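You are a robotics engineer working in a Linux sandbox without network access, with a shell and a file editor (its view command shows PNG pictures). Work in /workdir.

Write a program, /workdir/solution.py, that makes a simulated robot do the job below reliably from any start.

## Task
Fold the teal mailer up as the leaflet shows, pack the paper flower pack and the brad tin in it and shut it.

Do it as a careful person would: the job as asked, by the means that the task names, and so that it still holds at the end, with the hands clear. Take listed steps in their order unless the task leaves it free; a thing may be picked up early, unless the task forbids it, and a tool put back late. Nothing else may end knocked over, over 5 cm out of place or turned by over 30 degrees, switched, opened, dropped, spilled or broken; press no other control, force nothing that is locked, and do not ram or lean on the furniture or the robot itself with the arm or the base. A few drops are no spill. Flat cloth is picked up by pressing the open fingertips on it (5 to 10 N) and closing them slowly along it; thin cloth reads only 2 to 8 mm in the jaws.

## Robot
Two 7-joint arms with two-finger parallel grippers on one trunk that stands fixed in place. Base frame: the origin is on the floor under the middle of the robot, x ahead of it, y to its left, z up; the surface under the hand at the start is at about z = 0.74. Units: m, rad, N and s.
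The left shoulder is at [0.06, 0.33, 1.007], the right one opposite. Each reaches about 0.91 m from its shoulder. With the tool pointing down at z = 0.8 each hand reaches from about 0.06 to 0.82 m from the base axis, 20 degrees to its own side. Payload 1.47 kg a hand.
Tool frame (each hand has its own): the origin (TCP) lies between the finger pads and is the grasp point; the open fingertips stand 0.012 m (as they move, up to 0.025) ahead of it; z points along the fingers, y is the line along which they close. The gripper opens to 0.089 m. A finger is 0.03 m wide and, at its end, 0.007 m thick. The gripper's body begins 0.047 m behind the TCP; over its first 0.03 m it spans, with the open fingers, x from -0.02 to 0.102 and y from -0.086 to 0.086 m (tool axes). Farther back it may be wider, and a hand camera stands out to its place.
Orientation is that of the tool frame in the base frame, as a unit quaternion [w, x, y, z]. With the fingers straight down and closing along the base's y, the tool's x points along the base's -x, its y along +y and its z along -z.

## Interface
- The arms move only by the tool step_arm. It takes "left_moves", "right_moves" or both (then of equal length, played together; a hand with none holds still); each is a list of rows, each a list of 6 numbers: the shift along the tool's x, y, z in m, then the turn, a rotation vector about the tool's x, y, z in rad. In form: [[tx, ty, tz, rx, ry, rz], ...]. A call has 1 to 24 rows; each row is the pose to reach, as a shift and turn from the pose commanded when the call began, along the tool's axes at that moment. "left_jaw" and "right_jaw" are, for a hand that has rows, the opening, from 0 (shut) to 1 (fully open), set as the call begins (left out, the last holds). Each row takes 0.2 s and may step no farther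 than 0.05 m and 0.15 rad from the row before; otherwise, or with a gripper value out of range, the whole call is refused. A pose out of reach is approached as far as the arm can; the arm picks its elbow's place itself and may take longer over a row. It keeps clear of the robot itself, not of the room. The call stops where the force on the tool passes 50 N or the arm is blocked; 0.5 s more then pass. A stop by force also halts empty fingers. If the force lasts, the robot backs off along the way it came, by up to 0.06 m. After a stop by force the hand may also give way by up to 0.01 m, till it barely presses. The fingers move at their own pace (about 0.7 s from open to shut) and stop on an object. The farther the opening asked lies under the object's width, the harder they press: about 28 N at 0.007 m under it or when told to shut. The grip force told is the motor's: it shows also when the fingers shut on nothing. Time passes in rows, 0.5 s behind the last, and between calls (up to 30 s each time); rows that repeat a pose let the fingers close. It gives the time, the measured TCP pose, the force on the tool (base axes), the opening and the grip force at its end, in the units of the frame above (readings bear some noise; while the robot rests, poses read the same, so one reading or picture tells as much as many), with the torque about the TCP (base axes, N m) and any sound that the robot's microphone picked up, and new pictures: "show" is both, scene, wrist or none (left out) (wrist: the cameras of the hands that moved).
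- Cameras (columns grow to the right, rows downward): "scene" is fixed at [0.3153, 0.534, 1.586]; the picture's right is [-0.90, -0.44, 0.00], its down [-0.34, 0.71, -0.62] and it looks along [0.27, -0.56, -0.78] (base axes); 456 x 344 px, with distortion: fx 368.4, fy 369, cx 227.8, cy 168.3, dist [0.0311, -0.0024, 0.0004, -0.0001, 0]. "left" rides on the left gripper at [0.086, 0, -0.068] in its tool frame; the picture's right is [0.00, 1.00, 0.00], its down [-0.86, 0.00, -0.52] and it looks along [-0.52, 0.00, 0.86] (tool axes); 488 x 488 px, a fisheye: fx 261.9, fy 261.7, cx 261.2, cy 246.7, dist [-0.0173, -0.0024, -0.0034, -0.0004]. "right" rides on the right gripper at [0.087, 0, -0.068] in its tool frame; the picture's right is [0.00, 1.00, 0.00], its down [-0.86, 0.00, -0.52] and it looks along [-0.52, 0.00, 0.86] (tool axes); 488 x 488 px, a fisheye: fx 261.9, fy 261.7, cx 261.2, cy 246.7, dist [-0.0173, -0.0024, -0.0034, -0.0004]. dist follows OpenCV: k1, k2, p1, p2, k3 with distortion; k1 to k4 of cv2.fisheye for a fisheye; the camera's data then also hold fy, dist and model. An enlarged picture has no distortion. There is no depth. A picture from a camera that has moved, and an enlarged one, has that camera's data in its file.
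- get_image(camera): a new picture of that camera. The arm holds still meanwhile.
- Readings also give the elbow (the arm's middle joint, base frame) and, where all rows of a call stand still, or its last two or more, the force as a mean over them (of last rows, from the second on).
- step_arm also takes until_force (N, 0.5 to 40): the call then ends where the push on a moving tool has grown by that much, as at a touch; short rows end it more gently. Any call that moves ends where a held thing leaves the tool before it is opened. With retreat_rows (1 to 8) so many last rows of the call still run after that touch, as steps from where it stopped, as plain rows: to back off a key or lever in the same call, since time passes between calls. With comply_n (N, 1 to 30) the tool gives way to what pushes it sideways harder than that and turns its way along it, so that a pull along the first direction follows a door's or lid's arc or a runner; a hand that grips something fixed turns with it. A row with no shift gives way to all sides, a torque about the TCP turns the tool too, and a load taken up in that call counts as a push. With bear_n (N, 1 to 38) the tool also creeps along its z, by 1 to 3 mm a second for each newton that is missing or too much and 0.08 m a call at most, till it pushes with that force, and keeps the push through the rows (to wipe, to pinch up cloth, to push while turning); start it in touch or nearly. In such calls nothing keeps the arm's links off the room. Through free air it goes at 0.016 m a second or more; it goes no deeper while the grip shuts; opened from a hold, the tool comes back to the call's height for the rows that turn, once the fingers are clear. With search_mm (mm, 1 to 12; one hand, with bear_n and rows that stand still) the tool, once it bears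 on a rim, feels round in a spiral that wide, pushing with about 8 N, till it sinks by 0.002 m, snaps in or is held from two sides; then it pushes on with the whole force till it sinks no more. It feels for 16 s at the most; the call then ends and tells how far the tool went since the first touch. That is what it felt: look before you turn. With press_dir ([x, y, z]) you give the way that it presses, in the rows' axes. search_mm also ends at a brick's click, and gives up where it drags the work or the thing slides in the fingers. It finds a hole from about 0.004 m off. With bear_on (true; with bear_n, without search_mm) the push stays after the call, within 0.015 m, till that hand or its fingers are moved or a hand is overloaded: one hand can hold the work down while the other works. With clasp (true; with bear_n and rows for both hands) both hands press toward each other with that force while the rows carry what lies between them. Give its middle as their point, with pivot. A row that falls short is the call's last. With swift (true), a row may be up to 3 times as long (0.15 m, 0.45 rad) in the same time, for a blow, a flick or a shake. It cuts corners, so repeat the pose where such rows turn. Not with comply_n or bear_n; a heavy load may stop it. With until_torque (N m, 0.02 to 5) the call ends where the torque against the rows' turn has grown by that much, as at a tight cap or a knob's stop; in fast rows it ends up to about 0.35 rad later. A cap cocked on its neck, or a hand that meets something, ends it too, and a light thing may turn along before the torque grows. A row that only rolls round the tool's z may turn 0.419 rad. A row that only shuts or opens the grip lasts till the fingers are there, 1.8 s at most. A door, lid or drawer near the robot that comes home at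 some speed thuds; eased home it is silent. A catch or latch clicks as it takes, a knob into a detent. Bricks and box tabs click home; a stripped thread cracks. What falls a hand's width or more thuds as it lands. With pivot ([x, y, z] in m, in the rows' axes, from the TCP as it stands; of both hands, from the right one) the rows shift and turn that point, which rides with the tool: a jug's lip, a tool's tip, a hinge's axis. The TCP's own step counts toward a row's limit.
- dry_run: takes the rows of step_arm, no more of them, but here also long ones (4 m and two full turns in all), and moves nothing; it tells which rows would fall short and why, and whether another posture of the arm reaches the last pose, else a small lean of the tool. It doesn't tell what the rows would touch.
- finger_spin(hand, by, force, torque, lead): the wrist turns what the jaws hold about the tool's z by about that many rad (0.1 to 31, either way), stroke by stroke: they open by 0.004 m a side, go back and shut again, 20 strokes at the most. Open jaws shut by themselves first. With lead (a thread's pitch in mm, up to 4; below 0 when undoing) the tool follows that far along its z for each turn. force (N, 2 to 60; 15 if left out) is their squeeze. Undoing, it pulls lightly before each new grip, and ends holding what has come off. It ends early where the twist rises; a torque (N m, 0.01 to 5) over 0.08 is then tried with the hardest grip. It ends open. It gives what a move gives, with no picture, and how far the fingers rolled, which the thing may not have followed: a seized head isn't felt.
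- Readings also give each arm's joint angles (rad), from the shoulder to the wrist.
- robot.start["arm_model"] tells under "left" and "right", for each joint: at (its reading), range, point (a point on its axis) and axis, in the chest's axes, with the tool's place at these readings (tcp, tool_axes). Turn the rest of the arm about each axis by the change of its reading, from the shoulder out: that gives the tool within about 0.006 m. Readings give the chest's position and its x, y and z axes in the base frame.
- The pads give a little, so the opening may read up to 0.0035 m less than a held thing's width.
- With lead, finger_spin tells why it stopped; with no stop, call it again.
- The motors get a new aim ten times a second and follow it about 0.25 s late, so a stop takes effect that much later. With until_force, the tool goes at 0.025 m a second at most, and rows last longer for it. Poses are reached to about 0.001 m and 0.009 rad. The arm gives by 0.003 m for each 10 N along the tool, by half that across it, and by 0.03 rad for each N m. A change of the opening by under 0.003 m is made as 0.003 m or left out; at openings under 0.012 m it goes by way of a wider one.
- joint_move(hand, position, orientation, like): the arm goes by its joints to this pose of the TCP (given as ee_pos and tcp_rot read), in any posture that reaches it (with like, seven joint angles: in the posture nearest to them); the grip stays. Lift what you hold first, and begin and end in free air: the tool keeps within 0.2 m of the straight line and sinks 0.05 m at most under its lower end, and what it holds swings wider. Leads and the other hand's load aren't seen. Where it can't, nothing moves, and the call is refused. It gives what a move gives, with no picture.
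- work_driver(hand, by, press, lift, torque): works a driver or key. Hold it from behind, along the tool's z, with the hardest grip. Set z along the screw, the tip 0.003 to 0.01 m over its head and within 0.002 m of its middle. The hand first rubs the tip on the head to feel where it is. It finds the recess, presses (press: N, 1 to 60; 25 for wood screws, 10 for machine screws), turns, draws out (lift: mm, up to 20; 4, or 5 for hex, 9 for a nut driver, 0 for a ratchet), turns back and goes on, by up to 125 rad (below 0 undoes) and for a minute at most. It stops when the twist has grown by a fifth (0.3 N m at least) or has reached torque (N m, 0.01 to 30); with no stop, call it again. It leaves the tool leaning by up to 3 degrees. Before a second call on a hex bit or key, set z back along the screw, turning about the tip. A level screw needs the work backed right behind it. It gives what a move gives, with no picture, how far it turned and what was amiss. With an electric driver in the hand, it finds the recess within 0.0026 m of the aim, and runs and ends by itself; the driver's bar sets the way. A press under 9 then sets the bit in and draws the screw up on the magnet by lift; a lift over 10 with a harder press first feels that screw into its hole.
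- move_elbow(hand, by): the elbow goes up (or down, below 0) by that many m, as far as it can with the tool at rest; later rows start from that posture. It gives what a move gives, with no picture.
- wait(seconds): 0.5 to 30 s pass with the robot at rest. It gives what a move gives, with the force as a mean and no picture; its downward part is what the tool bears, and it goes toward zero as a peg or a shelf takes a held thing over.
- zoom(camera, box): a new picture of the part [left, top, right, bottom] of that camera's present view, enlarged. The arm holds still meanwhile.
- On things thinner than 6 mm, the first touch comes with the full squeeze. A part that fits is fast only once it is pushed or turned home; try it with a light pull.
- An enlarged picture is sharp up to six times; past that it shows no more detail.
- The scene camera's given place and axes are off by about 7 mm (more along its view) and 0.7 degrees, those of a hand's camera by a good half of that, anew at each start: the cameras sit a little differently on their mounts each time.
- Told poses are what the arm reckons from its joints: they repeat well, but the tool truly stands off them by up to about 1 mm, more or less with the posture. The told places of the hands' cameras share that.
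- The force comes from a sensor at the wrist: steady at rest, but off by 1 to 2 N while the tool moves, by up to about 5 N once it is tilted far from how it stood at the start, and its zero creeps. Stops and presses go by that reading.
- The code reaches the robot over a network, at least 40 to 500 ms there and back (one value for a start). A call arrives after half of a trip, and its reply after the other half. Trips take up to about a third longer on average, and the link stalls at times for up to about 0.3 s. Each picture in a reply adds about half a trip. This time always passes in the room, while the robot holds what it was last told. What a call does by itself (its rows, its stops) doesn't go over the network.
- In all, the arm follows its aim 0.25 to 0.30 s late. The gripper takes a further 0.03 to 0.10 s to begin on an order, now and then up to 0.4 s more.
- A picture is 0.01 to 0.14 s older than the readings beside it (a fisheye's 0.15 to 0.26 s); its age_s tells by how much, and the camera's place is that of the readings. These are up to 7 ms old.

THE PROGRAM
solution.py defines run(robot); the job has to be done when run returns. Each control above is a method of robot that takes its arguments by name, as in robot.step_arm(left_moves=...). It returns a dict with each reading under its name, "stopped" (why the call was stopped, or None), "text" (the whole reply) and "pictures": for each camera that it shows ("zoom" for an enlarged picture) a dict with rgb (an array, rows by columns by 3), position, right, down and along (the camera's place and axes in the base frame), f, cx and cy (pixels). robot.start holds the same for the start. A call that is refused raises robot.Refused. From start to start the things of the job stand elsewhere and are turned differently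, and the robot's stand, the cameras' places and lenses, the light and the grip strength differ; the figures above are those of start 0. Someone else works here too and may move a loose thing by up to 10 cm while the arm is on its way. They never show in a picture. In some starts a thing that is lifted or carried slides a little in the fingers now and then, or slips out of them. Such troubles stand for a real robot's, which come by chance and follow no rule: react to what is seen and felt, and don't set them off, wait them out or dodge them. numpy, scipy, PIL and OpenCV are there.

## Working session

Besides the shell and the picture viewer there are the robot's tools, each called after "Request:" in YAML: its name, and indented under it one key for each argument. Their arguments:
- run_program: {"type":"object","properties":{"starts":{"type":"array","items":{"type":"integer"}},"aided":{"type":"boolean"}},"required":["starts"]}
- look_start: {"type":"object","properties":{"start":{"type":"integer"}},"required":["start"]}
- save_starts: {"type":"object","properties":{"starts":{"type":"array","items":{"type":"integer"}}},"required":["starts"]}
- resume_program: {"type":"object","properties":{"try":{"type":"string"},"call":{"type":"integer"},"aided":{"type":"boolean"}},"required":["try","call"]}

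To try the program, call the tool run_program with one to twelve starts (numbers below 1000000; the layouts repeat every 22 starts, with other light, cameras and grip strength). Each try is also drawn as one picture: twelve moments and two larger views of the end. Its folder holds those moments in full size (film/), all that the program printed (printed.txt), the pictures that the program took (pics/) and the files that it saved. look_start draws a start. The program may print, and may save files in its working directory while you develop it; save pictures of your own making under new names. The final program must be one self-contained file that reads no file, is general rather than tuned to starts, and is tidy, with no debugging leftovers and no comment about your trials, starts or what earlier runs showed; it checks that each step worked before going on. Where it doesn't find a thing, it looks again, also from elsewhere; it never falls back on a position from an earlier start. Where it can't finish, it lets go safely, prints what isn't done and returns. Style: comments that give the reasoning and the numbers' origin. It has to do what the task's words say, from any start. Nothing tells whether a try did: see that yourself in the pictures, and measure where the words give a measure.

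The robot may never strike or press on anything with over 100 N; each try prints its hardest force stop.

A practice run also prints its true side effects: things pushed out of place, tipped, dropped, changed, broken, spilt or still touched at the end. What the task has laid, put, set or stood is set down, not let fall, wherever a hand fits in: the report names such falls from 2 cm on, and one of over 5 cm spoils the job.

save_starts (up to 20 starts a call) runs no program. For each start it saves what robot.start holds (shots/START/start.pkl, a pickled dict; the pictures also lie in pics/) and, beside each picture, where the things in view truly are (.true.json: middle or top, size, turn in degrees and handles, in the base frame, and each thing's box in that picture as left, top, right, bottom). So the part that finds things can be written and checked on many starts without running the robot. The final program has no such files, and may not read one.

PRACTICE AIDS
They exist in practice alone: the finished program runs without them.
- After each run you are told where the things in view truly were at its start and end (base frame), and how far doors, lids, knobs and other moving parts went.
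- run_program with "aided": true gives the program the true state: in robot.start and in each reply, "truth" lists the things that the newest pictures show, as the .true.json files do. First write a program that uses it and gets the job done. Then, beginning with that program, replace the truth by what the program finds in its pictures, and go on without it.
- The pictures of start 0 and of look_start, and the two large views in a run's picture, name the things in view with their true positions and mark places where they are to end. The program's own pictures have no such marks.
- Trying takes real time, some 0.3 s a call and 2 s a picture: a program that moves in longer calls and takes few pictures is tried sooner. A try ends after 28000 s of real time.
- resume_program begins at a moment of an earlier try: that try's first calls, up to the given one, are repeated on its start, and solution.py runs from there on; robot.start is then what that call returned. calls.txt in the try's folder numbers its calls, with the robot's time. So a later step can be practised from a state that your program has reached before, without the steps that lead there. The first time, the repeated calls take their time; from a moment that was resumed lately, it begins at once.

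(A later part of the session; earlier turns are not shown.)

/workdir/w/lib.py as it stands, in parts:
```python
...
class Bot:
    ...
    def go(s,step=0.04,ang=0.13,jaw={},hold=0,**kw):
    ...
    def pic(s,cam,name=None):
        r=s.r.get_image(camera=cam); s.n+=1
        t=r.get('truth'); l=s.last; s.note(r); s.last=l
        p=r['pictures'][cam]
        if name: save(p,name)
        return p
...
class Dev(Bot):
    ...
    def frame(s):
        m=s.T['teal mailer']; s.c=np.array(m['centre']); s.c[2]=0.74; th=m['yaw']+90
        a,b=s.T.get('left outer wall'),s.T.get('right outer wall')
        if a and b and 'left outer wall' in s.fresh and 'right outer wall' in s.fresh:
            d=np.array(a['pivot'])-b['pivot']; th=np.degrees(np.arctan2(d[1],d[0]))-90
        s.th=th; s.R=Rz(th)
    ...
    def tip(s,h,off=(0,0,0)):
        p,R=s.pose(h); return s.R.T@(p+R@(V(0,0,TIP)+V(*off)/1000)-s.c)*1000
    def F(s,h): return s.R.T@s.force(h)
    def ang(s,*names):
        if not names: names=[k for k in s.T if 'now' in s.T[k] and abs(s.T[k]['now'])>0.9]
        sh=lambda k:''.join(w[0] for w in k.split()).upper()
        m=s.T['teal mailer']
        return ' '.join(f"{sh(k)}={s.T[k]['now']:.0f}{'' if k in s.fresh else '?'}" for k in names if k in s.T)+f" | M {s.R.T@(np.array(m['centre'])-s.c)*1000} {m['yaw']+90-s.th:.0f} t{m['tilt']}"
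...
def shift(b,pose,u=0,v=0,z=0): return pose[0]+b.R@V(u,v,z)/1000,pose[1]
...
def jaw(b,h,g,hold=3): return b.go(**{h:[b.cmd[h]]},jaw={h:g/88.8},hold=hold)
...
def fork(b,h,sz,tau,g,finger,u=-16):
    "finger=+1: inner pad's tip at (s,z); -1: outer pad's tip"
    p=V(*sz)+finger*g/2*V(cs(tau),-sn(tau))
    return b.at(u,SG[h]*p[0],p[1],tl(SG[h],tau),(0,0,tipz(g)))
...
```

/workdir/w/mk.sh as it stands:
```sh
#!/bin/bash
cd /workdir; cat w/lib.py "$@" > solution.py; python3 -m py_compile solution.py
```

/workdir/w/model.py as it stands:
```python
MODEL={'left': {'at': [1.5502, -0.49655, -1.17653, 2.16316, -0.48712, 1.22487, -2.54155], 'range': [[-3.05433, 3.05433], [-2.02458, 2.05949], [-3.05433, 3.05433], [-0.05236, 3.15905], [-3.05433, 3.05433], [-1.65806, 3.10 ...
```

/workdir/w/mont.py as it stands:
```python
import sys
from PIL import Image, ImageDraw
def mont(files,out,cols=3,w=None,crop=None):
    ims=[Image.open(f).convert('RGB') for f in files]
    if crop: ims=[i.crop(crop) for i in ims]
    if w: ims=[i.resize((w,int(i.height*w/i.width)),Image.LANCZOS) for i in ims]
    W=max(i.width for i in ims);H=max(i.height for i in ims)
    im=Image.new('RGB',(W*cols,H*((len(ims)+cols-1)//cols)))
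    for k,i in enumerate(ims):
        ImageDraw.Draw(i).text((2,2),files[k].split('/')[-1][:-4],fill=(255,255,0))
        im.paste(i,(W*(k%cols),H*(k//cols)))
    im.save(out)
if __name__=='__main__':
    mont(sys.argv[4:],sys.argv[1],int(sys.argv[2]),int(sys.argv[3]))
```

```bash
cd /workdir; cat w/lib.py
```

```text
import numpy as np, pickle, cv2
from PIL import Image
from scipy.spatial.transform import Rotation as Rot
np.set_printoptions(precision=1,suppress=True,linewidth=200)
def q2R(q): return Rot.from_quat([q[1],q[2],q[3],q[0]]).as_matrix()
def R2q(R):
    q=Rot.from_matrix(R).as_quat(); return [float(q[3]),float(q[0]),float(q[1]),float(q[2])]
def rv(v): return Rot.from_rotvec(v).as_matrix()
def Rz(d): return rv([0,0,np.radians(d)])
def Ry(d): return rv([0,np.radians(d),0])
def Rx(d): return rv([np.radians(d),0,0])
DOWN=np.diag([-1.,1,-1])
V=lambda *a: np.array(a,float)
class Bot:
    def __init__(s,robot):
        s.r=robot; s.last=robot.start; s.cmd={}; s.jaw={}; s.T={}; s.n=0
        for h in ('left','right'): s.sync(h); s.jaw[h]=min(1,s.last[h+'_finger_gap']/0.0888)
        s.note(robot.start)
    def note(s,r):
        s.last=r
        x=[l for l in r.get('text','').split('\n') if not l.startswith(('left','right','chest','time','stopped','taken','stops so'))and l.strip()]
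        if x and s.n: print('   TEXT',s.n,[l[:150] for l in x[:2]])
        t=r.get('truth')
        if t:
            if isinstance(t,dict): t=t['things']
            for x in t: s.T[x['name'].replace('teal mailer ','')]=x
            s.fresh=[x['name'].replace('teal mailer ','') for x in t]
    def pose(s,h): return np.array(s.last[h+'_ee_pos']),q2R(s.last[h+'_tcp_rot'])
    def force(s,h): return np.array(s.last[h+'_wrist_force'])
    def sync(s,h): s.cmd[h]=s.pose(h)
    def path(s,h,way,step,ang):
        p,R=s.cmd[h]; out=[]
        for p1,R1 in way:
            if R1 is None: R1=R
            w=Rot.from_matrix(R.T@R1).as_rotvec()
            n=int(max(1,np.ceil(np.linalg.norm(p1-p)/step-1e-6),np.ceil(np.linalg.norm(w)/ang-1e-6)))
            out+=[(p+(p1-p)*k/n,R@rv(w*k/n)) for k in range(1,n+1)]
            p,R=p1,R1
        return out
    def go(s,step=0.04,ang=0.13,jaw={},hold=0,**kw):
        P={h:s.path(h,kw.pop(h),step,ang) for h in ('left','right') if h in kw}
        n=max(len(v) for v in P.values())+hold
        for h in P: P[h]+=[P[h][-1]]*(n-len(P[h]))
        show=kw.pop('show',None)
        for i in range(0,n,24):
            a=dict(kw)
            for h in P:
                p0,R0=s.cmd[h]
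                a[h+'_moves']=[[float(x) for x in np.r_[R0.T@(p-p0),Rot.from_matrix(R0.T@R).as_rotvec()]] for p,R in P[h][i:i+24]]
                if h in jaw: a[h+'_jaw']=jaw[h]; s.jaw[h]=jaw[h]
            if show and i+24>=n: a['show']=show
            r=s.r.step_arm(**a); s.note(r); s.n+=1
            if r['stopped']:
                for h in P: s.sync(h)
                print('   stopped:',r['stopped']); return r
            for h in P: s.cmd[h]=P[h][min(n,i+24)-1]
        for h in P:
            e=np.linalg.norm(s.pose(h)[0]-s.cmd[h][0])
            if e>0.012: print('   off',h,round(e*1000,1))
        return r
    def pic(s,cam,name=None):
        r=s.r.get_image(camera=cam); s.n+=1
        t=r.get('truth'); l=s.last; s.note(r); s.last=l
        p=r['pictures'][cam]
        if name: save(p,name)
        return p
    def zoom(s,cam,box,name=None):
        r=s.r.zoom(camera=cam,box=[float(b) for b in box]); s.n+=1
        l=s.last; s.note(r); s.last=l
        p=r['pictures']['zoom']
        if name: save(p,name)
        return p
def save(p,name):
    Image.fromarray(p['rgb']).save(name+'.png'); pickle.dump(p,open(name+'.pkl','wb'))
def project(c,X):
    d=np.asarray(X,float)-c['position']; x,y,z=d@c['right'],d@c['down'],d@c['along']
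    if c.get('model')=='fisheye':
        r=np.hypot(x,y)+1e-12; t=np.arctan2(r,z); k=c['dist']
        td=t*(1+k[0]*t**2+k[1]*t**4+k[2]*t**6+k[3]*t**8); x,y=x/r*td,y/r*td
    else:
        x,y=x/z,y/z
        if 'dist' in c:
            k1,k2,p1,p2,k3=c['dist']; r2=x*x+y*y; g=1+k1*r2+k2*r2**2+k3*r2**3
            x,y=x*g+2*p1*x*y+p2*(r2+2*x*x),y*g+p1*(r2+2*y*y)+2*p2*x*y
    return np.stack([c['f']*x+c['cx'],c.get('fy',c['f'])*y+c['cy']],-1)
def true_frame(T):
    m=T['teal mailer']; c=np.array(m['centre']); c[2]=0.74; th=m['yaw']+90
    best=None
    for a,b,nom in (('left wall top','right wall top',90),):
        pass
    return c,th
TIP=0.025
class Dev(Bot):
    def __init__(s,robot):
        super().__init__(robot); s.c=None
        if 'teal mailer' in s.T: s.frame()
    def frame(s):
        m=s.T['teal mailer']; s.c=np.array(m['centre']); s.c[2]=0.74; th=m['yaw']+90
        a,b=s.T.get('left outer wall'),s.T.get('right outer wall')
        if a and b and 'left outer wall' in s.fresh and 'right outer wall' in s.fresh:
            d=np.array(a['pivot'])-b['pivot']; th=np.degrees(np.arctan2(d[1],d[0]))-90
        s.th=th; s.R=Rz(th)
    def W(s,u,v,z): return s.c+s.R@V(u,v,z)/1000
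    def at(s,u,v,z,R,off=(0,0,0)):
        "tip point (offset in tool axes, mm) at mailer coords; R in mailer frame"
        Rw=s.R@R
        return s.W(u,v,z)-Rw@(V(0,0,TIP)+V(*off)/1000),Rw
    def tip(s,h,off=(0,0,0)):
        p,R=s.pose(h); return s.R.T@(p+R@(V(0,0,TIP)+V(*off)/1000)-s.c)*1000
    def F(s,h): return s.R.T@s.force(h)
    def ang(s,*names):
        if not names: names=[k for k in s.T if 'now' in s.T[k] and abs(s.T[k]['now'])>0.9]
        sh=lambda k:''.join(w[0] for w in k.split()).upper()
        m=s.T['teal mailer']
        return ' '.join(f"{sh(k)}={s.T[k]['now']:.0f}{'' if k in s.fresh else '?'}" for k in names if k in s.T)+f" | M {s.R.T@(np.array(m['centre'])-s.c)*1000} {m['yaw']+90-s.th:.0f} t{m['tilt']}"
    def rep(s,msg,*names):
        print(f"[{s.n}] {msg}: L{s.tip('left')} F{s.F('left')} R{s.tip('right')} F{s.F('right')}",s.ang(*names))
    def snap(s,name,u=20,v=0,z=40,size=0.2):
        c=s.r.start['pictures'].get('scene') if 'pictures' in s.r.start else None
        if c is None: c=getattr(s,'sc',None) or s.pic('scene')
        s.sc=c
        X=s.W(u,v,z); x,y=project(c,X); w=size*c['f']/((X-c['position'])@c['along'])
        return s.zoom('scene',[max(0,x-w),max(0,y-.75*w),min(456,x+w),min(344,y+.75*w)],name)
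def tipz(g): return 25.6-55+np.sqrt(55**2-(g/2-8.5)**2)-25.0
def pad(g,side): return (0,side*g/2,tipz(g))
def jm(b,h,pose,like=None):
    kw={} if like is None else {'like':like}
    r=b.r.joint_move(hand=h,position=[float(x) for x in pose[0]],orientation=R2q(pose[1]),**kw); b.note(r); b.n+=1; b.cmd[h]=pose
    return r
def tdir(b,h,d): return [float(x) for x in b.cmd[h][1].T@b.R@V(*d)]
def hold(b,h,u,v,R,f=15):
    b.go(**{h:[b.at(u,v,15,R)]},jaw={h:0})
    b.go(**{h:[b.at(u,v,0,R)]},step=0.002,until_force=3)
    b.go(**{h:[b.cmd[h]]},bear_n=f,bear_on=True,hold=4,press_dir=tdir(b,h,(0,0,-1))); b.sync(h)
sn=lambda a:np.sin(np.radians(a)); cs=lambda a:np.cos(np.radians(a))
SG={'left':1,'right':-1}; OT={'left':'right','right':'left'}
def ori(d,c):
    z=-V(*d)/np.linalg.norm(d); x=V(*c)-z*(V(*c)@z); x/=np.linalg.norm(x)
    return np.c_[x,np.cross(z,x),z]
def fw(b,h,f,a=0,r=35,v=65,psi=60,back=0,du=0,dz=0,cam=1):
    "pinch pose on the front wall; floor raised by a about the back hinge"
    s=SG[h]; e=V(-cs(a+f),0,sn(a+f)); y=V(0,s,0); d=cs(psi)*e+sn(psi)*y
    p=V(53.5-107*cs(a)+du,s*v,1.4+107*sn(a)+dz)+r*e+back*d
    return b.at(*p,ori(d,cam*(sn(psi)*e-cs(psi)*y)))
def dry(b,h,way):
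    p0,R0=b.cmd[h]
    rows=[[float(x) for x in np.r_[R0.T@(p-p0),Rot.from_matrix(R0.T@R).as_rotvec()]] for p,R in way]
    return b.r.dry_run(**{h+'_moves':rows})['text']
def J(b,h): return np.round(b.last[h+'_joint angles'],2).tolist()
def fk(m,q):
    R=np.eye(3); t=V(0,0,1.007); P=[];A=[]
    for i in range(7):
        p=V(*m['point'][i]);a=V(*m['axis'][i]);a/=np.linalg.norm(a)
        P.append(R@p+t);A.append(R@a)
        Q=rv(a*(q[i]-m['at'][i])); t=t+R@(p-Q@p); R=R@Q
    return R@V(*m['tcp'])+t,R@np.array(m['tool_axes']).T,np.array(P),np.array(A)
def ik(m,p,R,q,fix=(),it=80):
    q=np.array(q,float)
    for k in range(it):
        x,Rt,P,A=fk(m,q); e=np.r_[p-x,0.3*Rot.from_matrix(R@Rt.T).as_rotvec()]
        if np.linalg.norm(e)<2e-4: break
        J=np.vstack([np.cross(A,x-P).T,0.3*A.T]); J[:,list(fix)]=0
        dq=J.T@np.linalg.solve(J@J.T+1e-4*np.eye(6),e); q=q+dq*min(1,0.3/np.abs(dq).max())
    return q,np.linalg.norm(e)
def posture(m,pose,j3=0):
    "elbow-up joint angles for the pose"
    if not np.isscalar(j3): return ik(m,*pose,j3)[0]
    p,R=pose; rg=np.array(m['range']); w=p-R[:,2]*.25-fk(m,m['at'])[2][0]
    az=np.arctan2(w[1],w[0])*m['axis'][0][2]; best=None
    for j5 in (0,-1.5,1.5):
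        for j7 in (-2,0,2):
            q,e=ik(m,p,R,[az-j3,0,j3,1.6,j5,1.4,j7],fix=(2,)); q=(q+np.pi)%(2*np.pi)-np.pi
            c=e*1e3+10*np.maximum(0,np.maximum(rg[:,0]+.1-q,q-rg[:,1]+.1)).sum()+(q[5]<0)*3+abs(q[1])*.1+abs(q[0])*.1
            if best is None or c<best[0]: best=c,q
    return best[1]

def vise(b,h,f=90,**k): return fw(b,h,f,**{**dict(v=45,psi=20,cam=-1),**k})
def tl(s,tau,cam=(-1,0,0),az=0):
    "tool tilted outward by tau; az>0 swings the body toward the robot"
    return ori((-sn(tau)*sn(az),s*sn(tau)*cs(az),cs(tau)),cam)
import os
def models(b):
    return b.r.start.get('arm_model') or pickle.load(open('/workdir/shots/0/start.pkl','rb'))['arm_model']
def jp(b,h,pose,j3=0):
    q=posture(b.M[h],pose,j3); r=jm(b,h,pose,[float(x) for x in q])
    if np.abs(np.array(J(b,h))-q).max()>.3: print('  posture',np.round(q,2).tolist(),J(b,h))
def shift(b,pose,u=0,v=0,z=0): return pose[0]+b.R@V(u,v,z)/1000,pose[1]
def tsh(pose,x=0,y=0,z=0): return pose[0]+pose[1]@V(x,y,z)/1000,pose[1]
def jaw(b,h,g,hold=3): return b.go(**{h:[b.cmd[h]]},jaw={h:g/88.8},hold=hold)
def setframe(b,x,y=0,th=0): b.c=V(x,y,.74); b.th=th; b.R=Rz(th)
def earpose(b,h,k,u,s,z=30,tau=55,az=0):
    "k=+1 back ear, -1 front; tip's upper corner at (k*u, s)"
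    return b.at(k*u,SG[h]*s,z,tl(SG[h],tau,(0,0,1),az),(13,0,-3))
def eararc(b,h,k,phis,r=38,uh=55):
    w=lambda p:np.clip((p-100)/80,0,1)
    return [earpose(b,h,k,(55+19*w(p) if k>0 else 53.5)-r*sn(p)+6*cs(p),85+r*cs(p)+6*sn(p),az=(k>0)*25*np.clip((p-70)/70,0,1)) for p in phis]
D2=lambda a:V(cs(a),sn(a))
def rolled(b,pose,side,rho):
    "pose turned about the floor's far side edge so that this side rises"
    c=b.W(0,-side*88.3,0); Q=b.R@Rx(side*rho)@b.R.T
    return c+Q@(pose[0]-c),Q@pose[1]
def fork(b,h,sz,tau,g,finger,u=-16):
    "finger=+1: inner pad's tip at (s,z); -1: outer pad's tip"
    p=V(*sz)+finger*g/2*V(cs(tau),-sn(tau))
    return b.at(u,SG[h]*p[0],p[1],tl(SG[h],tau),(0,0,tipz(g)))
def strip(th,be,r,rho=0):
    H=V(-88.3,1.4)+176.6*D2(rho)+61*D2(th)+6.7*D2(th+be/2)
    return H+r*D2(th+be)+5*D2(th+be-90)
def push(b,h,th,be,r,tau,rho=0,g=36,ds=0,dz=0):
    return fork(b,h,strip(th,be,r,rho)+3.5*V(cs(tau),-sn(tau))+V(ds,dz),tau,g,1)
def earvise(b,h,s=85,z=14,lean=11,g=0):
    return b.at(0,SG[h]*s,z,ori((-sn(lean),0,cs(lean)),(-1,0,0)),(0,0,tipz(g)))
def wedgepose(b,h,u,z,s=93): return b.at(u,SG[h]*s,z,ori((-sn(10),0,cs(10)),(0,SG[h],0)))

def drag(b,h,de,R,g=15,s=86):
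    "rear tip's outer corner on the back ear's chamfer, wall leaning de"
    Q=ori((-sn(17),0,cs(17)),(0,SG[h],0)); k=np.sign(Q[0,1])
    return b.at(53.5-R*cs(54+de),SG[h]*s,1.4+R*sn(54+de),Q,(0,k*(g/2+6.5),tipz(g)))
def snd(b): return [l for l in b.last['text'].split('\n') if any(w in l.lower() for w in ('click','heard','sound','thud'))]

def go2(b,h,pose,j3=0,g=None,park=(-50,250,210)):
    "change posture at a parking place, then go straight to the pose"
    P=b.W(park[0],SG[h]*park[1],park[2]); p,R=b.cmd[h]
    b.go(**{h:[(V(p[0],p[1],max(p[2],P[2]-.03)),R),(P,R)]},step=.048,**({} if g is None else dict(jaw={h:g/88.8})))
    jp(b,h,(P,pose[1]),j3); b.go(**{h:[(V(pose[0][0],pose[0][1],max(pose[0][2],P[2]-.05)),pose[1]),pose]},step=.045)
def cdrag(b,h,de,R=58.3,lam=10.5,s=82,dz=0,tau=8):
    "closed tip's rear corner on the back ear's chamfer"
    l=lam-de; Q=ori((-sn(l),SG[h]*sn(tau),cs(l)),(-1,0,0))
    return b.at(53.5-R*cs(55.8+de),SG[h]*s,1.4+R*sn(55.8+de)+dz,Q,(-16,0,0.6))

Q_EAR=[-1.2,1.15,1.85,2.1,-0.85,1.65,-2.2]
Q_ROLL=[-1.27,1.48,1.74,1.89,2.63,-1.09,0.46]
```

```bash
cd /workdir; for f in e5 f_ears e10 e15 f_side f_press; do echo "#### $f"; cat w/$f.py; done
```

```text
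#### e5
def run(robot):
    b=Dev(robot); b.M=MODEL; b.pic('scene'); b.frame(); print(b.c.tolist(),b.th)
    b.go(left=[b.at(0,185,150,DOWN)],right=[b.at(0,-185,150,DOWN)],jaw={'left':50/88.8,'right':0})
    K=dict(psi=0,cam=1,v=55)
    RP=tl(-1,15,(1,0,0))
    jp(b,'right',b.at(15,-45,100,RP)); hold(b,'right',15,-45,RP,22)
    n=V(sn(45),0,cs(45))
    F0=lambda k,du=0,dz=0,r=26: shift(b,fw(b,'left',45,r=r,**K),n[0]*k+du,0,n[2]*k+dz)
    jp(b,'left',F0(-30,-15,90))
    b.go(left=[F0(-30,-15)],step=.02); b.go(left=[F0(-28),F0(0),F0(0,r=35)],step=.006); b.rep('fork','front wall')
    jaw(b,'left',0); b.rep('shut','front wall')
    b.go(left=[fw(b,'left',f,**K) for f in np.linspace(45,90,7)]); b.rep('up','front wall')
    b.go(right=[b.at(15,-45,30,RP),b.at(-20,-150,120,RP)],jaw={'right':40/88.8}); b.rep('free','front wall')
    setframe(b,.455); b.go(left=[fw(b,'left',90,**K)],step=.01); b.rep('dragged','front wall')
    P=dict(psi=65,v=65)
    jp(b,'right',fw(b,'right',90,back=80,dz=60,**P)); b.go(right=[fw(b,'right',90,back=60,**P),fw(b,'right',90,**P)],step=.015); jaw(b,'right',0); b.rep('both','front wall')
    jaw(b,'left',30); b.go(left=[fw(b,'left',90,back=100,**K)])
    RL=tl(1,15,(0,1,0))
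    jaw(b,'left',0,0); jp(b,'left',b.at(248,35,90,RL)); hold(b,'left',248,35,RL,12); b.rep('pin')
    T=lambda a: fw(b,'right',90-58*a/140,a,**P)
    for a0,a1 in ((0,40),(40,100),(100,130),(130,138),(138,143)):
        r=b.go(right=[T(a) for a in np.linspace(a0,a1,11)[1:]],step=.015); b.pic('right'); b.rep(a1,'front wall','back wall','lid','right back ear'); print(J(b,'right'))
        if r['stopped']: return
    b.snap('a',80,0,50)
    b.go(right=[T(a) for a in np.linspace(143,80,10)[1:]],step=.02); b.rep(80,'front wall','back wall','lid')
    b.go(left=[b.at(248,35,15,RL),b.at(248,200,60,RL),b.at(100,260,150,RL)]); b.rep('unpinned','front wall','back wall','lid')
    b.go(right=[T(a) for a in np.linspace(80,0,12)[1:]],step=.02)
    setframe(b,.495); b.go(right=[T(0)],step=.01); b.pic('left'); b.snap('b',20,0,60); b.rep('down')
#### f_ears
def ears(b,h):
    N=[h+' back ear',h+' front ear','back wall','front wall','lid',h+' lid wing']
    def rep(m): print(f'[{b.n}] {m}',b.tip(h),'F',b.F(h),b.ang(*N))
    jp(b,h,earpose(b,h,1,95,190,110))
    b.go(**{h:[earpose(b,h,1,95,170),earpose(b,h,1,95,122)]},jaw={h:0},step=.02); b.pic(h); rep('behind')
    for p0,p1 in ((-10,90),(90,150),(150,170)):
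        b.go(**{h:eararc(b,h,1,np.linspace(p0,p1,int((p1-p0)/10)+2))},step=.008); rep(p1)
    b.snap(h+'e1',0,0,40,.15)
    b.go(**{h:eararc(b,h,1,np.linspace(170,70,9))+[earpose(b,h,1,25,170,45)]},step=.015); rep('out')
    b.go(**{h:[earpose(b,h,-1,75,170,45),earpose(b,h,-1,75,122)]},step=.02)
    for p0,p1 in ((-10,150),(150,165)):
        b.go(**{h:eararc(b,h,-1,np.linspace(p0,p1,int((p1-p0)/10)+2))},step=.008); rep(p1)
        if abs(b.F(h)[0])>7: break
    b.go(**{h:eararc(b,h,-1,np.linspace(p1,70,9))+[earpose(b,h,-1,25,170,60),earpose(b,h,-1,25,190,130)]},step=.015); b.pic(h,h+'e2'); rep('out')
def wedge(b):
    h,o='right','left'
    N=[h+' back ear',h+' front ear','back wall','front wall','lid']
    go2(b,h,wedgepose(b,h,0,110,150),0,15); b.go(right=[wedgepose(b,h,10,85),drag(b,h,36,72)]); b.pic(h); b.rep('over',*N)
    b.go(right=[drag(b,h,de,R) for de,R in ((36,60),(29,59),(22,59),(15,59),(8,59),(2,59),(-1,58),(-2,55))],step=.003); b.rep('wedged',*N)
    jaw(b,o,20); b.go(left=[vise(b,o,back=80)]); go2(b,o,earvise(b,o,90,110),-1.3,40); b.pic(o,'b'); b.rep('above',*N)
    b.go(left=[earvise(b,o,90,50),earvise(b,o,90,14),earvise(b,o)],step=.01); jaw(b,o,0)
    b.go(right=[drag(b,h,0,80),wedgepose(b,h,-10,110,150)],step=.02); b.pic(h,'d'); b.rep('free')
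#### e10
def run(robot):
    b=Dev(robot); b.M=MODEL; b.pic('left'); b.frame(); print(b.c.tolist(),b.th)
    ears(b,'left')
    jaw(b,'left',36,0); jp(b,'left',vise(b,'left',back=90)); b.go(left=[vise(b,'left')],step=.015); jaw(b,'left',0); b.rep('vise')
    jaw(b,'right',30); b.go(right=[fw(b,'right',90,psi=65,back=90)]); jaw(b,'right',0,0)
    ears(b,'right')
    wedge(b)
    if b.T['back wall']['now']<86: return
    side(b,'right')
#### e15
def run(robot):
    try: go(robot)
    except SystemExit: print('abort')
def go(robot):
    b=Dev(robot); b.M=MODEL; b.pic('right'); b.frame(); print(b.c.tolist(),b.th)
    h,o='right','left'
    N=['back wall','front wall','lid','right back ear','right front ear']
    de=90-b.T['back wall']['now']
    go2(b,h,shift(b,cdrag(b,h,de,100),-20),Q_EAR,0); b.go(right=[cdrag(b,h,de,70)],step=.01); b.pic(h,'a'); b.rep('over',*N)
    b.go(right=[cdrag(b,h,de)],step=.003); b.rep('on',*N)
    b.go(right=[cdrag(b,h,d) for d in np.linspace(de,6,6)],step=.003); b.rep('6',*N)
    b.go(right=[cdrag(b,h,1.5)],step=.003); b.rep('1.5',*N)
    b.go(right=[cdrag(b,h,1.5,dz=-2,lam=15)],step=.003); b.rep('pressed',*N); print(J(b,h))
    jaw(b,o,20); b.go(left=[vise(b,o,back=80)]); go2(b,o,earvise(b,o,90,110),Q_EAR,40); b.pic(o,'b'); b.rep('above',*N)
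    b.go(left=[earvise(b,o,90,50),earvise(b,o,90,14),earvise(b,o)],step=.01); jaw(b,o,0)
    b.go(right=[cdrag(b,h,1.5,dz=30,lam=15),shift(b,cdrag(b,h,1.5,dz=70),-20,-80)],step=.02); b.pic(h,'d'); b.rep('free'); b.frame()
    if not 86.5<b.T['back wall']['now']<90.6: return
    side(b,'right',Q_ROLL); press(b,'right')
#### f_side
def side(b,h,j3=-1.2):
    o=OT[h]; s=SG[h]; G=36
    N=[h+' outer wall',h+' wall top',h+' inner wall',h+' back ear',h+' front ear','back wall','front wall']
    def rep(m,sh=None):
        t=b.tip(h); print(f'[{b.n}] {m}',t[1:],'F',b.F(h),'V',b.F(o),b.ang(*N))
        if np.abs(b.F(h)).max()>9: raise SystemExit
    v0=b.cmd[o]
    if j3 is not None: go2(b,h,push(b,h,15,0,45,62,15,ds=50,dz=70),j3,G)
    b.go(**{o:[rolled(b,v0,s,r) for r in (5,10,15)],h:[push(b,h,15,0,45,62,15,ds=45,dz=-14)]},step=.02); b.pic(h,h+'s0'); rep('rolled')
    b.go(**{h:[push(b,h,15,0,45,62,15,dz=-14)]},step=.015); rep('under')
    K=np.linspace(0,1,11)
    b.go(**{o:[rolled(b,v0,s,15*(1-k)) for k in K],h:[push(b,h,15+35*k,0,45,62,15*(1-k),dz=-14*(1-k)) for k in K]}); rep('50')
    b.go(**{h:[push(b,h,50+40*k,0,45,62-17*k) for k in K]}); b.pic(h,h+'s1'); rep('90')
    b.go(**{h:[push(b,h,90,45*k,45-9*k,45-7*k) for k in K]}); rep('b45')
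    b.go(**{h:[push(b,h,90,45+45*k,36-9*k,38-8*k) for k in K]}); b.pic(h,h+'s2'); rep('b90')
    for z,tau in ((44,24),(34,14),(24,4)):
        b.go(**{h:[fork(b,h,(90.2,z),tau,G,-1)]},step=.003); rep(f'z{z}')
    b.pic(h,h+'s3')
    for g in (28,20,14,9,0):
        b.go(**{h:[fork(b,h,(90,22),0,max(g,9),-1)]},step=.003); jaw(b,h,g); rep(f"g{g} {b.last[h+'_finger_gap']}")
    b.pic(h,h+'s4'); print(J(b,h))
#### f_press
def press(b,h):
    N=[h+' outer wall',h+' wall top',h+' inner wall','back wall','front wall']
    def rep(m): print(f'[{b.n}] {m}',b.tip(h),'F',b.F(h),b.ang(*N),b.last[h+'_finger_gap'])
    p=b.cmd[h]; jaw(b,h,24); rep('open'); b.go(**{h:[shift(b,p,z=55)]},step=.01); jaw(b,h,0); rep('up')
    for z in (66,62,58,52):
        b.go(**{h:[fork(b,h,(81,z),0,0,0)]},step=.003); rep(z)
    b.go(**{h:[fork(b,h,(85,80),0,0,0)]},step=.01); b.pic(h,h+'a'); rep('up')
```

```bash
cd /workdir; ls runs/033_start13 runs/033_start13/pics | head -60; cat runs/033_start13/printed.txt | tail -30; python3 w/mont.py w/a.png 2 490 runs/033_start13/rights1.png runs/033_start13/rights2.png runs/033_start13/rights3.png runs/033_start13/rights4.png
```

```text
runs/033_start13:
a.pkl
a.png
b.pkl
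b.png
calls.txt
d.pkl
d.png
film
film.png
pics
printed.txt
righta.pkl
righta.png
rights0.pkl
rights0.png
rights1.pkl
rights1.png
rights2.pkl
rights2.png
rights3.pkl
rights3.png
rights4.pkl
rights4.png
solution.py

runs/033_start13/pics:
129_right.json
129_right.png
130_right.json
130_right.png
135_right.json
135_right.png
147_left.json
147_left.png
152_right.json
152_right.png
158_right.json
158_right.png
162_right.json
162_right.png
166_right.json
166_right.png
170_right.json
170_right.png
182_right.json
182_right.png
192_right.json
192_right.png
[7] on: L[-53.9  45.9  36.9] F[ 0.3 -0.5  1. ] R[ 34.5 -81.8  67.7] F[-0.3  0.5  4.1] BW=60 FW=89 L=-0 RBE=97 RFE=97 | M [0. 0. 2.] 0 t1
[8] 6: L[-53.9  45.8  36.7] F[ 0.6 -0.7  0.6] R[  9.9 -80.7  54.1] F[-1.1  0.4  3.2] BW=84 FW=89 L=-0 RBE=98 RFE=97 | M [0. 0. 2.] 0 t1
[9] 1.5: L[-53.8  45.9  36.4] F[ 0.7 -0.4 -0.4] R[  6.1 -81.4  50.3] F[0.  0.1 2.8] BW=88 FW=89 L=-0 RBE=96 RFE=97 | M [0. 0. 2.] 0 t1
[10] pressed: L[-54.   46.1  35.6] F[ 1.6 -0.7 -1.6] R[  6.4 -81.   49.5] F[0.6 0.8 7.3] BW=87 FW=90 L=-0 RBE=98 RFE=98 | M [0. 1. 2.] 0 t0
[-0.83, 1.06, 1.45, 2.24, -1.45, 0.98, -1.71]
[16] above: L[ -0.3  90.1 109.5] F[ 0.2 -0.2  0.1] R[  6.5 -80.5  49.3] F[0.5 0.1 7.1] BW=87 FW=90 L=-0 RBE=99 RFE=98 | M [0. 1. 1.] 0 t0
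[20] free: L[ 0.1 85.  14.1] F[ 0.3  0.2 -0.1] R[ -13.9 -161.4  118.8] F[ 0.3  0.3 -0.1] LFE=90 FW=90 LBE=90 BW=87 RFE=96 RBE=98? | M [0. 0. 1.] 0 t0
[25] rolled [-246.9   38.5] F [0.2 0.1 0. ] V [0.3 0.3 1. ] ROW=0 RWT=-0 RIW=-0 RBE=95? RFE=96? BW=87 FW=90 | M [ 0.  3. 24.] 0 t15
[26] under [-202.8   38.3] F [ 0.1 -0.1 -0.3] V [ 0.1 -0.3  0.9] ROW=1 RWT=0 RIW=0 RBE=95? RFE=96? BW=87 FW=90 | M [ 0.  3. 24.] 0 t15
[27] 50 [-174.5   65.6] F [ 0.4 -0.8 -1. ] V [-0.2  1.   1.1] ROW=44 RWT=6 RIW=6 RBE=95? RFE=96 BW=87 FW=90 | M [1. 1. 2.] 0 t1
[29] 90 [-108.5   99.1] F [-0.2 -0.8 -0.3] V [0.2 0.6 0. ] ROW=84 RWT=6 RIW=6 RBE=95? RFE=96 BW=87 FW=90 | M [0. 0. 2.] 0 t0
[30] b45 [-81.   84.8] F [ 0.7 -1.4  1.5] V [-0.1  1.2  0. ] ROW=91 RWT=24 RIW=13 RBE=95 RFE=96 BW=87? FW=90 | M [0. 1. 2.] 0 t0
[32] b90 [-74.9  62.6] F [0.2 0.  2.8] V [ 0.3 -0.6 -0.1] ROW=89 RWT=68 RIW=11 RBE=95 RFE=96 BW=87? FW=90 | M [0. 0. 1.] 0 t0
[33] z44 [-73.1  51.9] F [0.5 0.2 1.8] V [-0.7  0.4  0.5] ROW=90 RWT=89 RIW=9 RBE=95 RFE=96 BW=87? FW=90 | M [0. 0. 1.] 0 t0
[34] z34 [-72.3  39.8] F [ 0.4 -0.2  3.3] V [0.3 0.  0. ] ROW=90 RWT=99 RIW=24 RBE=94 RFE=96 BW=87? FW=90 | M [0. 0. 1.] 0 t0
[35] z24 [-72.  26.] F [1.1 0.  2. ] V [ 0.1 -0.6  0.1] ROW=90 RWT=99 RIW=43 RBE=93 RFE=95 BW=87? FW=90 | M [0. 0. 2.] 0 t0
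[38] g28 0.0268 [-76.6  22.2] F [ 0.3 -1.   0.1] V [0.5 0.6 0.6] ROW=90 RWT=98 RIW=58 RBE=92 RFE=93 BW=86 FW=89 | M [1. 0. 2.] 0 t0
[40] g20 0.0232 [-79.6  22.1] F [-0.2  1.3  0.1] V [ 0.6 -1.3  0.4] ROW=89 RWT=97 RIW=64 RBE=89 RFE=89 BW=86 FW=89 | M [ 1. -1.  2.] 0 t0
[42] g14 0.0211 [-81.2  23. ] F [-0.1  2.3  1.4] V [ 1.1 -2.3  0.1] ROW=89 RWT=89 RIW=75 RBE=89 RFE=89 BW=86 FW=89 | M [ 1. -1.  2.] 0 t0
[44] g9 0.0184 [-83.9  23.9] F [-0.4  2.9  2.1] V [ 0.8 -3.4  0. ] ROW=89 RWT=82 RIW=86 RBE=89 RFE=89 BW=86? FW=89 | M [ 0. -2.  2.] 0 t0
[46] g0 0.0173 [-84.2  23.9] F [-0.5  2.4  2. ] V [ 0.9 -3.2  0.1] ROW=89 RWT=79 RIW=90 RBE=89 RFE=89 BW=86? FW=89 | M [ 0. -2.  2.] 0 t0
[0.13, 0.87, 0.7, 1.48, 2.53, -1.0, 0.97]
[48] open [-16.  -85.   22.7] F [ 0.2  1.4 -0.3] ROW=89 RWT=81 RIW=87 BW=86? FW=89 | M [ 0. -1.  2.] 0 t0 0.0244
[50] up [-16.1 -85.5  77.6] F [0.4 0.  0.1] ROW=52 RWT=58 RIW=50 BW=86? FW=89 | M [0. 0. 2.] 0 t0 0.0
[51] 66 [-15.6 -80.8  66. ] F [0.8 0.1 0.6] ROW=52 RWT=63 RIW=54 BW=86? FW=89 | M [0. 0. 2.] 0 t0 0.0
[52] 62 [-15.8 -80.6  64.6] F [-0.3 -1.   5.3] ROW=52 RWT=64 RIW=54 BW=86? FW=89 | M [0. 0. 1.] 0 t0 0.0
[53] 58 [-15.8 -80.3  64.2] F [-1.7 -1.7 11.3] ROW=53 RWT=62 RIW=57 BW=86? FW=89 | M [0. 0. 1.] 0 t0 0.0
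   off right 12.2
[54] 52 [-15.8 -79.1  64. ] F [-2.3 -1.4 21.9] ROW=54 RWT=56 RIW=63 BW=86? FW=89 | M [0. 0. 1.] 0 t0 0.0
[56] up [-15.9 -84.9  79.8] F [ 0.7 -0.1 -0.1] ROW=50 RWT=58 RIW=50 BW=86? FW=89 | M [0. 0. 2.] 0 t0 0.0
```

View /workdir/w/a.png

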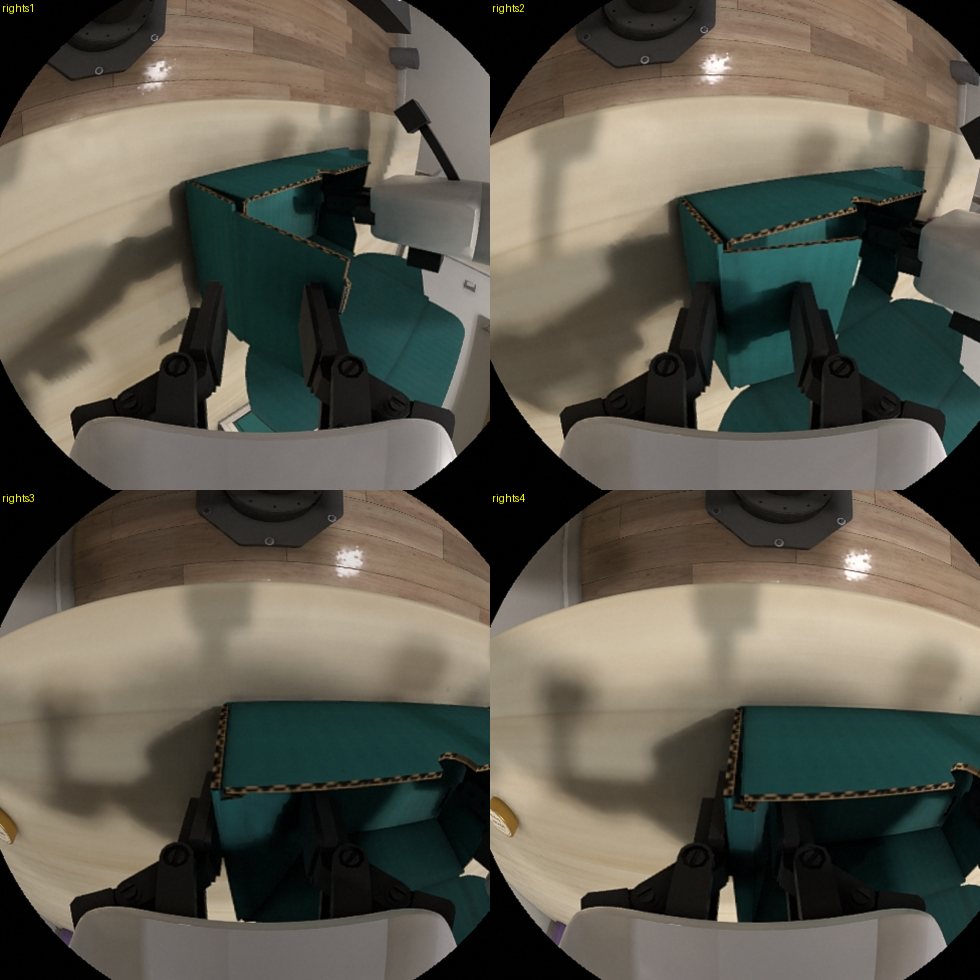

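```bash
cd /workdir; tail -22 runs/023_start13/printed.txt; echo; cat runs/024_start13/printed.txt | tail -20; grep -il click runs/*/calls.txt runs/*/printed.txt; tail -12 runs/023_start13/calls.txt | cut -c1-250; diff <(sed -n '/^def side/,/^def /p' runs/023_start13/solution.py) <(sed -n '/^def side/,/^def /p' runs/033_start13/solution.py); cat runs/033_start13/calls.txt | sed -n 160,185p | cut -c1-200
```

```text
[39] 177 [-41.3 -55.8  17.4] F [ 5.7 -3.1 -2.3] RBE=95 RFE=172 BW=59 FW=89 L=-0? RLW=0? | M [-5. -2.  2.] -2 t1
[41] out [ -24.6 -195.5  117.6] F [ 0.1  0.  -0.1] RBE=95 RFE=97 BW=60 FW=89 L=-0? RLW=0? | M [ 0. -1.  2.] 0 t1
[45] over: L[-53.8  45.1  36.7] F[-0.1 -0.4  1.2] R[ 23.2 -85.9  69.1] F[ 0.7 -0.2  0.2] RBE=95 RFE=97 BW=60 FW=89 L=-0 | M [ 0. -1.  2.] 0 t1
   off right 6.3 ["right joints allow a turn about the tool's z of: [1.745, -5.934]"]
[46] wedged: L[-53.5  45.2  35.6] F[ 1.8 -1.  -1.9] R[  7.6 -84.6  47.9] F[-0.9 -0.1  8.7] RBE=97 RFE=99 BW=84 FW=90 L=-0 | M [ 0. -1.  2.] 0 t0
[51] above: L[ -0.   89.9 110.4] F[0.1 0.2 0.1] R[  7.6 -84.7  46.7] F[0.2 0.4 6.8] RBE=97 RFE=99 BW=86 FW=91 L=-0 | M [ 0. -1.  1.] 0 t0
[55] free: L[ 0.4 84.6 14.3] F[0.  0.4 0.6] R[ -10.2 -150.   110.3] F[ 0.4 -0.1 -0.3] RFE=97 FW=91 RBE=95 BW=86 LFE=90 LBE=90 | M [-1.  0.  2.] 0 t0
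[59] rolled [-246.9   44.2] F [-0.1  0.1  0. ] V [-0.7  0.4  2.1] ROW=0 RWT=-0 RIW=-0 RBE=95? RFE=97? BW=86 FW=91 | M [ 0.  4. 24.] 0 t15 []
[60] under [-202.8   42.4] F [ 0.5  0.  -0.4] V [-0.1  0.6  2.5] ROW=1 RWT=0 RIW=0 RBE=95? RFE=97? BW=86 FW=91 | M [ 0.  4. 24.] 0 t15 []
[61] 50 [-174.5   65.9] F [ 0.1 -0.5 -0.8] V [1.1 0.4 2.1] ROW=44 RWT=7 RIW=6 RBE=95? RFE=97 BW=86 FW=91 | M [0. 0. 3.] 0 t1 []
[63] 90 [-108.5   99.2] F [-0.2 -0.6 -0.2] V [0.  0.9 0.1] ROW=83 RWT=6 RIW=6 RBE=95? RFE=97 BW=86 FW=91 | M [0. 1. 2.] 0 t0 []
[64] b45 [-81.   85.4] F [ 0.6 -1.5  1.8] V [-0.3  2.  -0.1] ROW=91 RWT=22 RIW=13 RBE=95 RFE=97 BW=86? FW=91 | M [-1.  1.  2.] 0 t0 []
[66] b90 [-75.1  61.9] F [0.4 0.2 2.5] V [-0.4  0.1  0.1] ROW=88 RWT=69 RIW=11 RBE=95 RFE=97 BW=86? FW=91 | M [-1.  0.  2.] 0 t0 []
[67] z44 [-73.8  51.9] F [1.4 0.2 1.8] V [-0.4  0.2  1.8] ROW=89 RWT=90 RIW=10 RBE=95 RFE=97 BW=86? FW=91 | M [-1.  0.  2.] 0 t0 []
[68] z34 [-71.9  39.6] F [0.3 0.2 2.8] V [ 0.4 -0.2  0. ] ROW=90 RWT=96 RIW=29 RBE=95 RFE=97 BW=86? FW=91 | M [-1.  0.  2.] 0 t0 []
[69] z24 [-72.   25.9] F [0.3 0.6 2.3] V [-0.8  0.6  2. ] ROW=90 RWT=97 RIW=45 RBE=92 RFE=95 BW=86? FW=91 | M [-1.  0.  1.] 0 t0 []
[72] g28 0.0293 [] [-75.5  23.1] F [0.1 0.4 0.2] V [ 0.5 -0.6  0.2] ROW=89 RWT=98 RIW=56 RBE=90 RFE=90 BW=86 FW=91 | M [0. 0. 2.] 0 t0 []
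[74] g20 0.0228 [] [-79.4  22.7] F [ 0.2  2.7 -0.1] V [ 0.3 -2.6  0. ] ROW=89 RWT=96 RIW=66 RBE=90 RFE=89 BW=86 FW=91 | M [ 0. -1.  2.] 0 t0 []
[76] g14 0.0199 [] [-81.4  23.4] F [0.3 2.7 0.6] V [ 0.4 -3.1 -0.1] ROW=89 RWT=86 RIW=80 RBE=89 RFE=89 BW=86? FW=91 | M [ 0. -2.  2.] 0 t0 []
[78] g9 0.0151 [] [-83.8  23.9] F [0.3 3.2 1.1] V [ 0.6 -3.1  0. ] ROW=89 RWT=74 RIW=98 RBE=89 RFE=90 BW=86? FW=91 | M [ 0. -2.  2.] 0 t0 []
[80] g0 0.0092 [] [-85.4  24.2] F [1.  0.9 2.6] V [-0.5 -0.8  2.5] ROW=90 RWT=70 RIW=110 RBE=90 RFE=90 BW=86? FW=91 | M [ 0. -1.  2.] 0 t0 []
[1.67, 0.86, -1.25, 2.1, 1.02, 1.0, 3.0]

[5] 12 [-15.1 -83.9  23.9] F [-7.7 -1.7 26.8] V [ 3.2 -1.2  0.8] ROW=90 RWT=71 RIW=109 BW=86 FW=91 | M [0. 1. 1.] 0 t0 [] 0.0092
: 24.8
left_joint angles: [0.733, 0.323, -0.201, 2.311, -0.113, 0.347, -2.487]
left_elbow: [0.1718, 0.2429, 1.2689]
right_ee_pos: [0.4798, -0.081, 0.7889]
right_tcp_rot: [0.002, -0.003, 1.0, 0.001]
right_wrist_force: [-7.7, -1.7, 26.8]
right_torque: [-0.08, 0.09, 0.05]
right_finger_gap: 0.0092
right_grasp_force: 27.3
right_joint angles: [1.665, 0.862, -1.241, 2.093, 1.021, 1.0, 2.997]
right_elbow: [0.0869, -0.0931, 1.1848]
right joints allow a turn about the tool's z of: [0.175, -6.283]
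chest position: [-0.0007, 0.0, 1.007]
chest axes: [[1.0, 0.0, 0.0007], [0.0, 1.0, 0.0], [-0.0007, 0.0, 1.0]]
['stopped', 'text', 'time', 'chest position', 'chest axes', 'truth', 'pictures']
[6] back [-15.1 -84.   23.8] F [-0.7  0.2 10.7] V [ 2.3 -1.1  0.8] ROW=90 RWT=72 RIW=108 BW=86 FW=91 | M [0. 1. 1.] 0 t0 [] 0.0092
[7] open [-15.5 -83.9  23.8] F [0.5 0.  0.3] V [ 0.8 -0.6  1.4] ROW=90 RWT=76 RIW=103 BW=86 FW=91 | M [0. 1. 2.] 0 t0 [] 0.0244
[9] up [-15.8 -84.3 112.7] F [ 0.5 -0.2  0.1] V [ 0.8 -0.4  2.2] ROW=90 RWT=77 RIW=102 BW=86 FW=91 | M [0. 1. 2.] 0 t0 [] 0.0244
[11] up [-18.8 -21.4  69.4] F [ 0.7 -5.   3.3] V [0.4 2.8 2.2] ROW=90 RWT=77 RIW=102 BW=86 FW=91 | M [0. 3. 2.] 0 t1 [] 0.0236
126 235.1 s get_image
127 236.4 s step_arm
128 238.1 s step_arm
129 239.7 s step_arm
130 241.4 s step_arm
131 242.2 s step_arm
132 243.9 s step_arm
133 244.8 s step_arm
134 246.8 s step_arm
135 247.7 s step_arm
136 249.2 s step_arm
137 249.3 s get_image
5c5,6
<         t=b.tip(h); print(f'[{b.n}] {m}',t[1:],'F',b.F(h),'V',b.F(o),b.ang(*N),snd(b))
---
>         t=b.tip(h); print(f'[{b.n}] {m}',t[1:],'F',b.F(h),'V',b.F(o),b.ang(*N))
>         if np.abs(b.F(h)).max()>9: raise SystemExit
7,9c8,10
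<     jaw(b,h,G,0); jp(b,h,push(b,h,15,0,45,62,15,ds=50,dz=70),j3)
<     b.go(**{o:[rolled(b,v0,s,r) for r in (5,10,15)],h:[push(b,h,15,0,45,62,15,ds=45,dz=-8)]},step=.02); b.pic(h,h+'s0'); rep('rolled')
<     b.go(**{h:[push(b,h,15,0,45,62,15,dz=-10)]},step=.015); rep('under')
---
>     if j3 is not None: go2(b,h,push(b,h,15,0,45,62,15,ds=50,dz=70),j3,G)
>     b.go(**{o:[rolled(b,v0,s,r) for r in (5,10,15)],h:[push(b,h,15,0,45,62,15,ds=45,dz=-14)]},step=.02); b.pic(h,h+'s0'); rep('rolled')
>     b.go(**{h:[push(b,h,15,0,45,62,15,dz=-14)]},step=.015); rep('under')
11c12
<     b.go(**{o:[rolled(b,v0,s,15*(1-k)) for k in K],h:[push(b,h,15+35*k,0,45,62,15*(1-k),dz=-10*(1-k)) for k in K]}); rep('50')
---
>     b.go(**{o:[rolled(b,v0,s,15*(1-k)) for k in K],h:[push(b,h,15+35*k,0,45,62,15*(1-k),dz=-14*(1-k)) for k in K]}); rep('50')
19c20
<         b.go(**{h:[fork(b,h,(90,22),0,max(g,9),-1)]},step=.003); s1=snd(b); jaw(b,h,g); rep(f"g{g} {b.last[h+'_finger_gap']} {s1}")
---
>         b.go(**{h:[fork(b,h,(90,22),0,max(g,9),-1)]},step=.003); jaw(b,h,g); rep(f"g{g} {b.last[h+'_finger_gap']}")
21c22
< def ears(b,h):
---
> def press(b,h):
```

```bash
cd /workdir; cat > w/e16.py <<'E'
def run(robot):
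    b=Dev(robot); b.M=MODEL; b.pic('right'); b.frame(); print(b.c.tolist(),b.th)
    h='right'
    N=[h+' outer wall',h+' wall top',h+' inner wall','back wall','front wall']
    def rep(m): print(f'[{b.n}] {m}',b.tip(h),'F',b.F(h),b.ang(*N),b.last[h+'_finger_gap'])
    p=b.cmd[h]; jaw(b,h,24); rep('open'); b.go(**{h:[shift(b,p,z=55)]},step=.01); jaw(b,h,0); b.pic(h,'a'); rep('up')
    for z in (67,65,63,61,58,55,51):
        b.go(**{h:[fork(b,h,(81,z),0,0,0)]},step=.003); rep(z)
    b.go(**{h:[fork(b,h,(85,80),0,0,0)]},step=.01); b.pic(h,'b'); rep('up')
    print(b.T['right inner wall'],b.T['right wall top'])
E
sh w/mk.sh w/model.py w/e16.py
```

```text
(no output)
```

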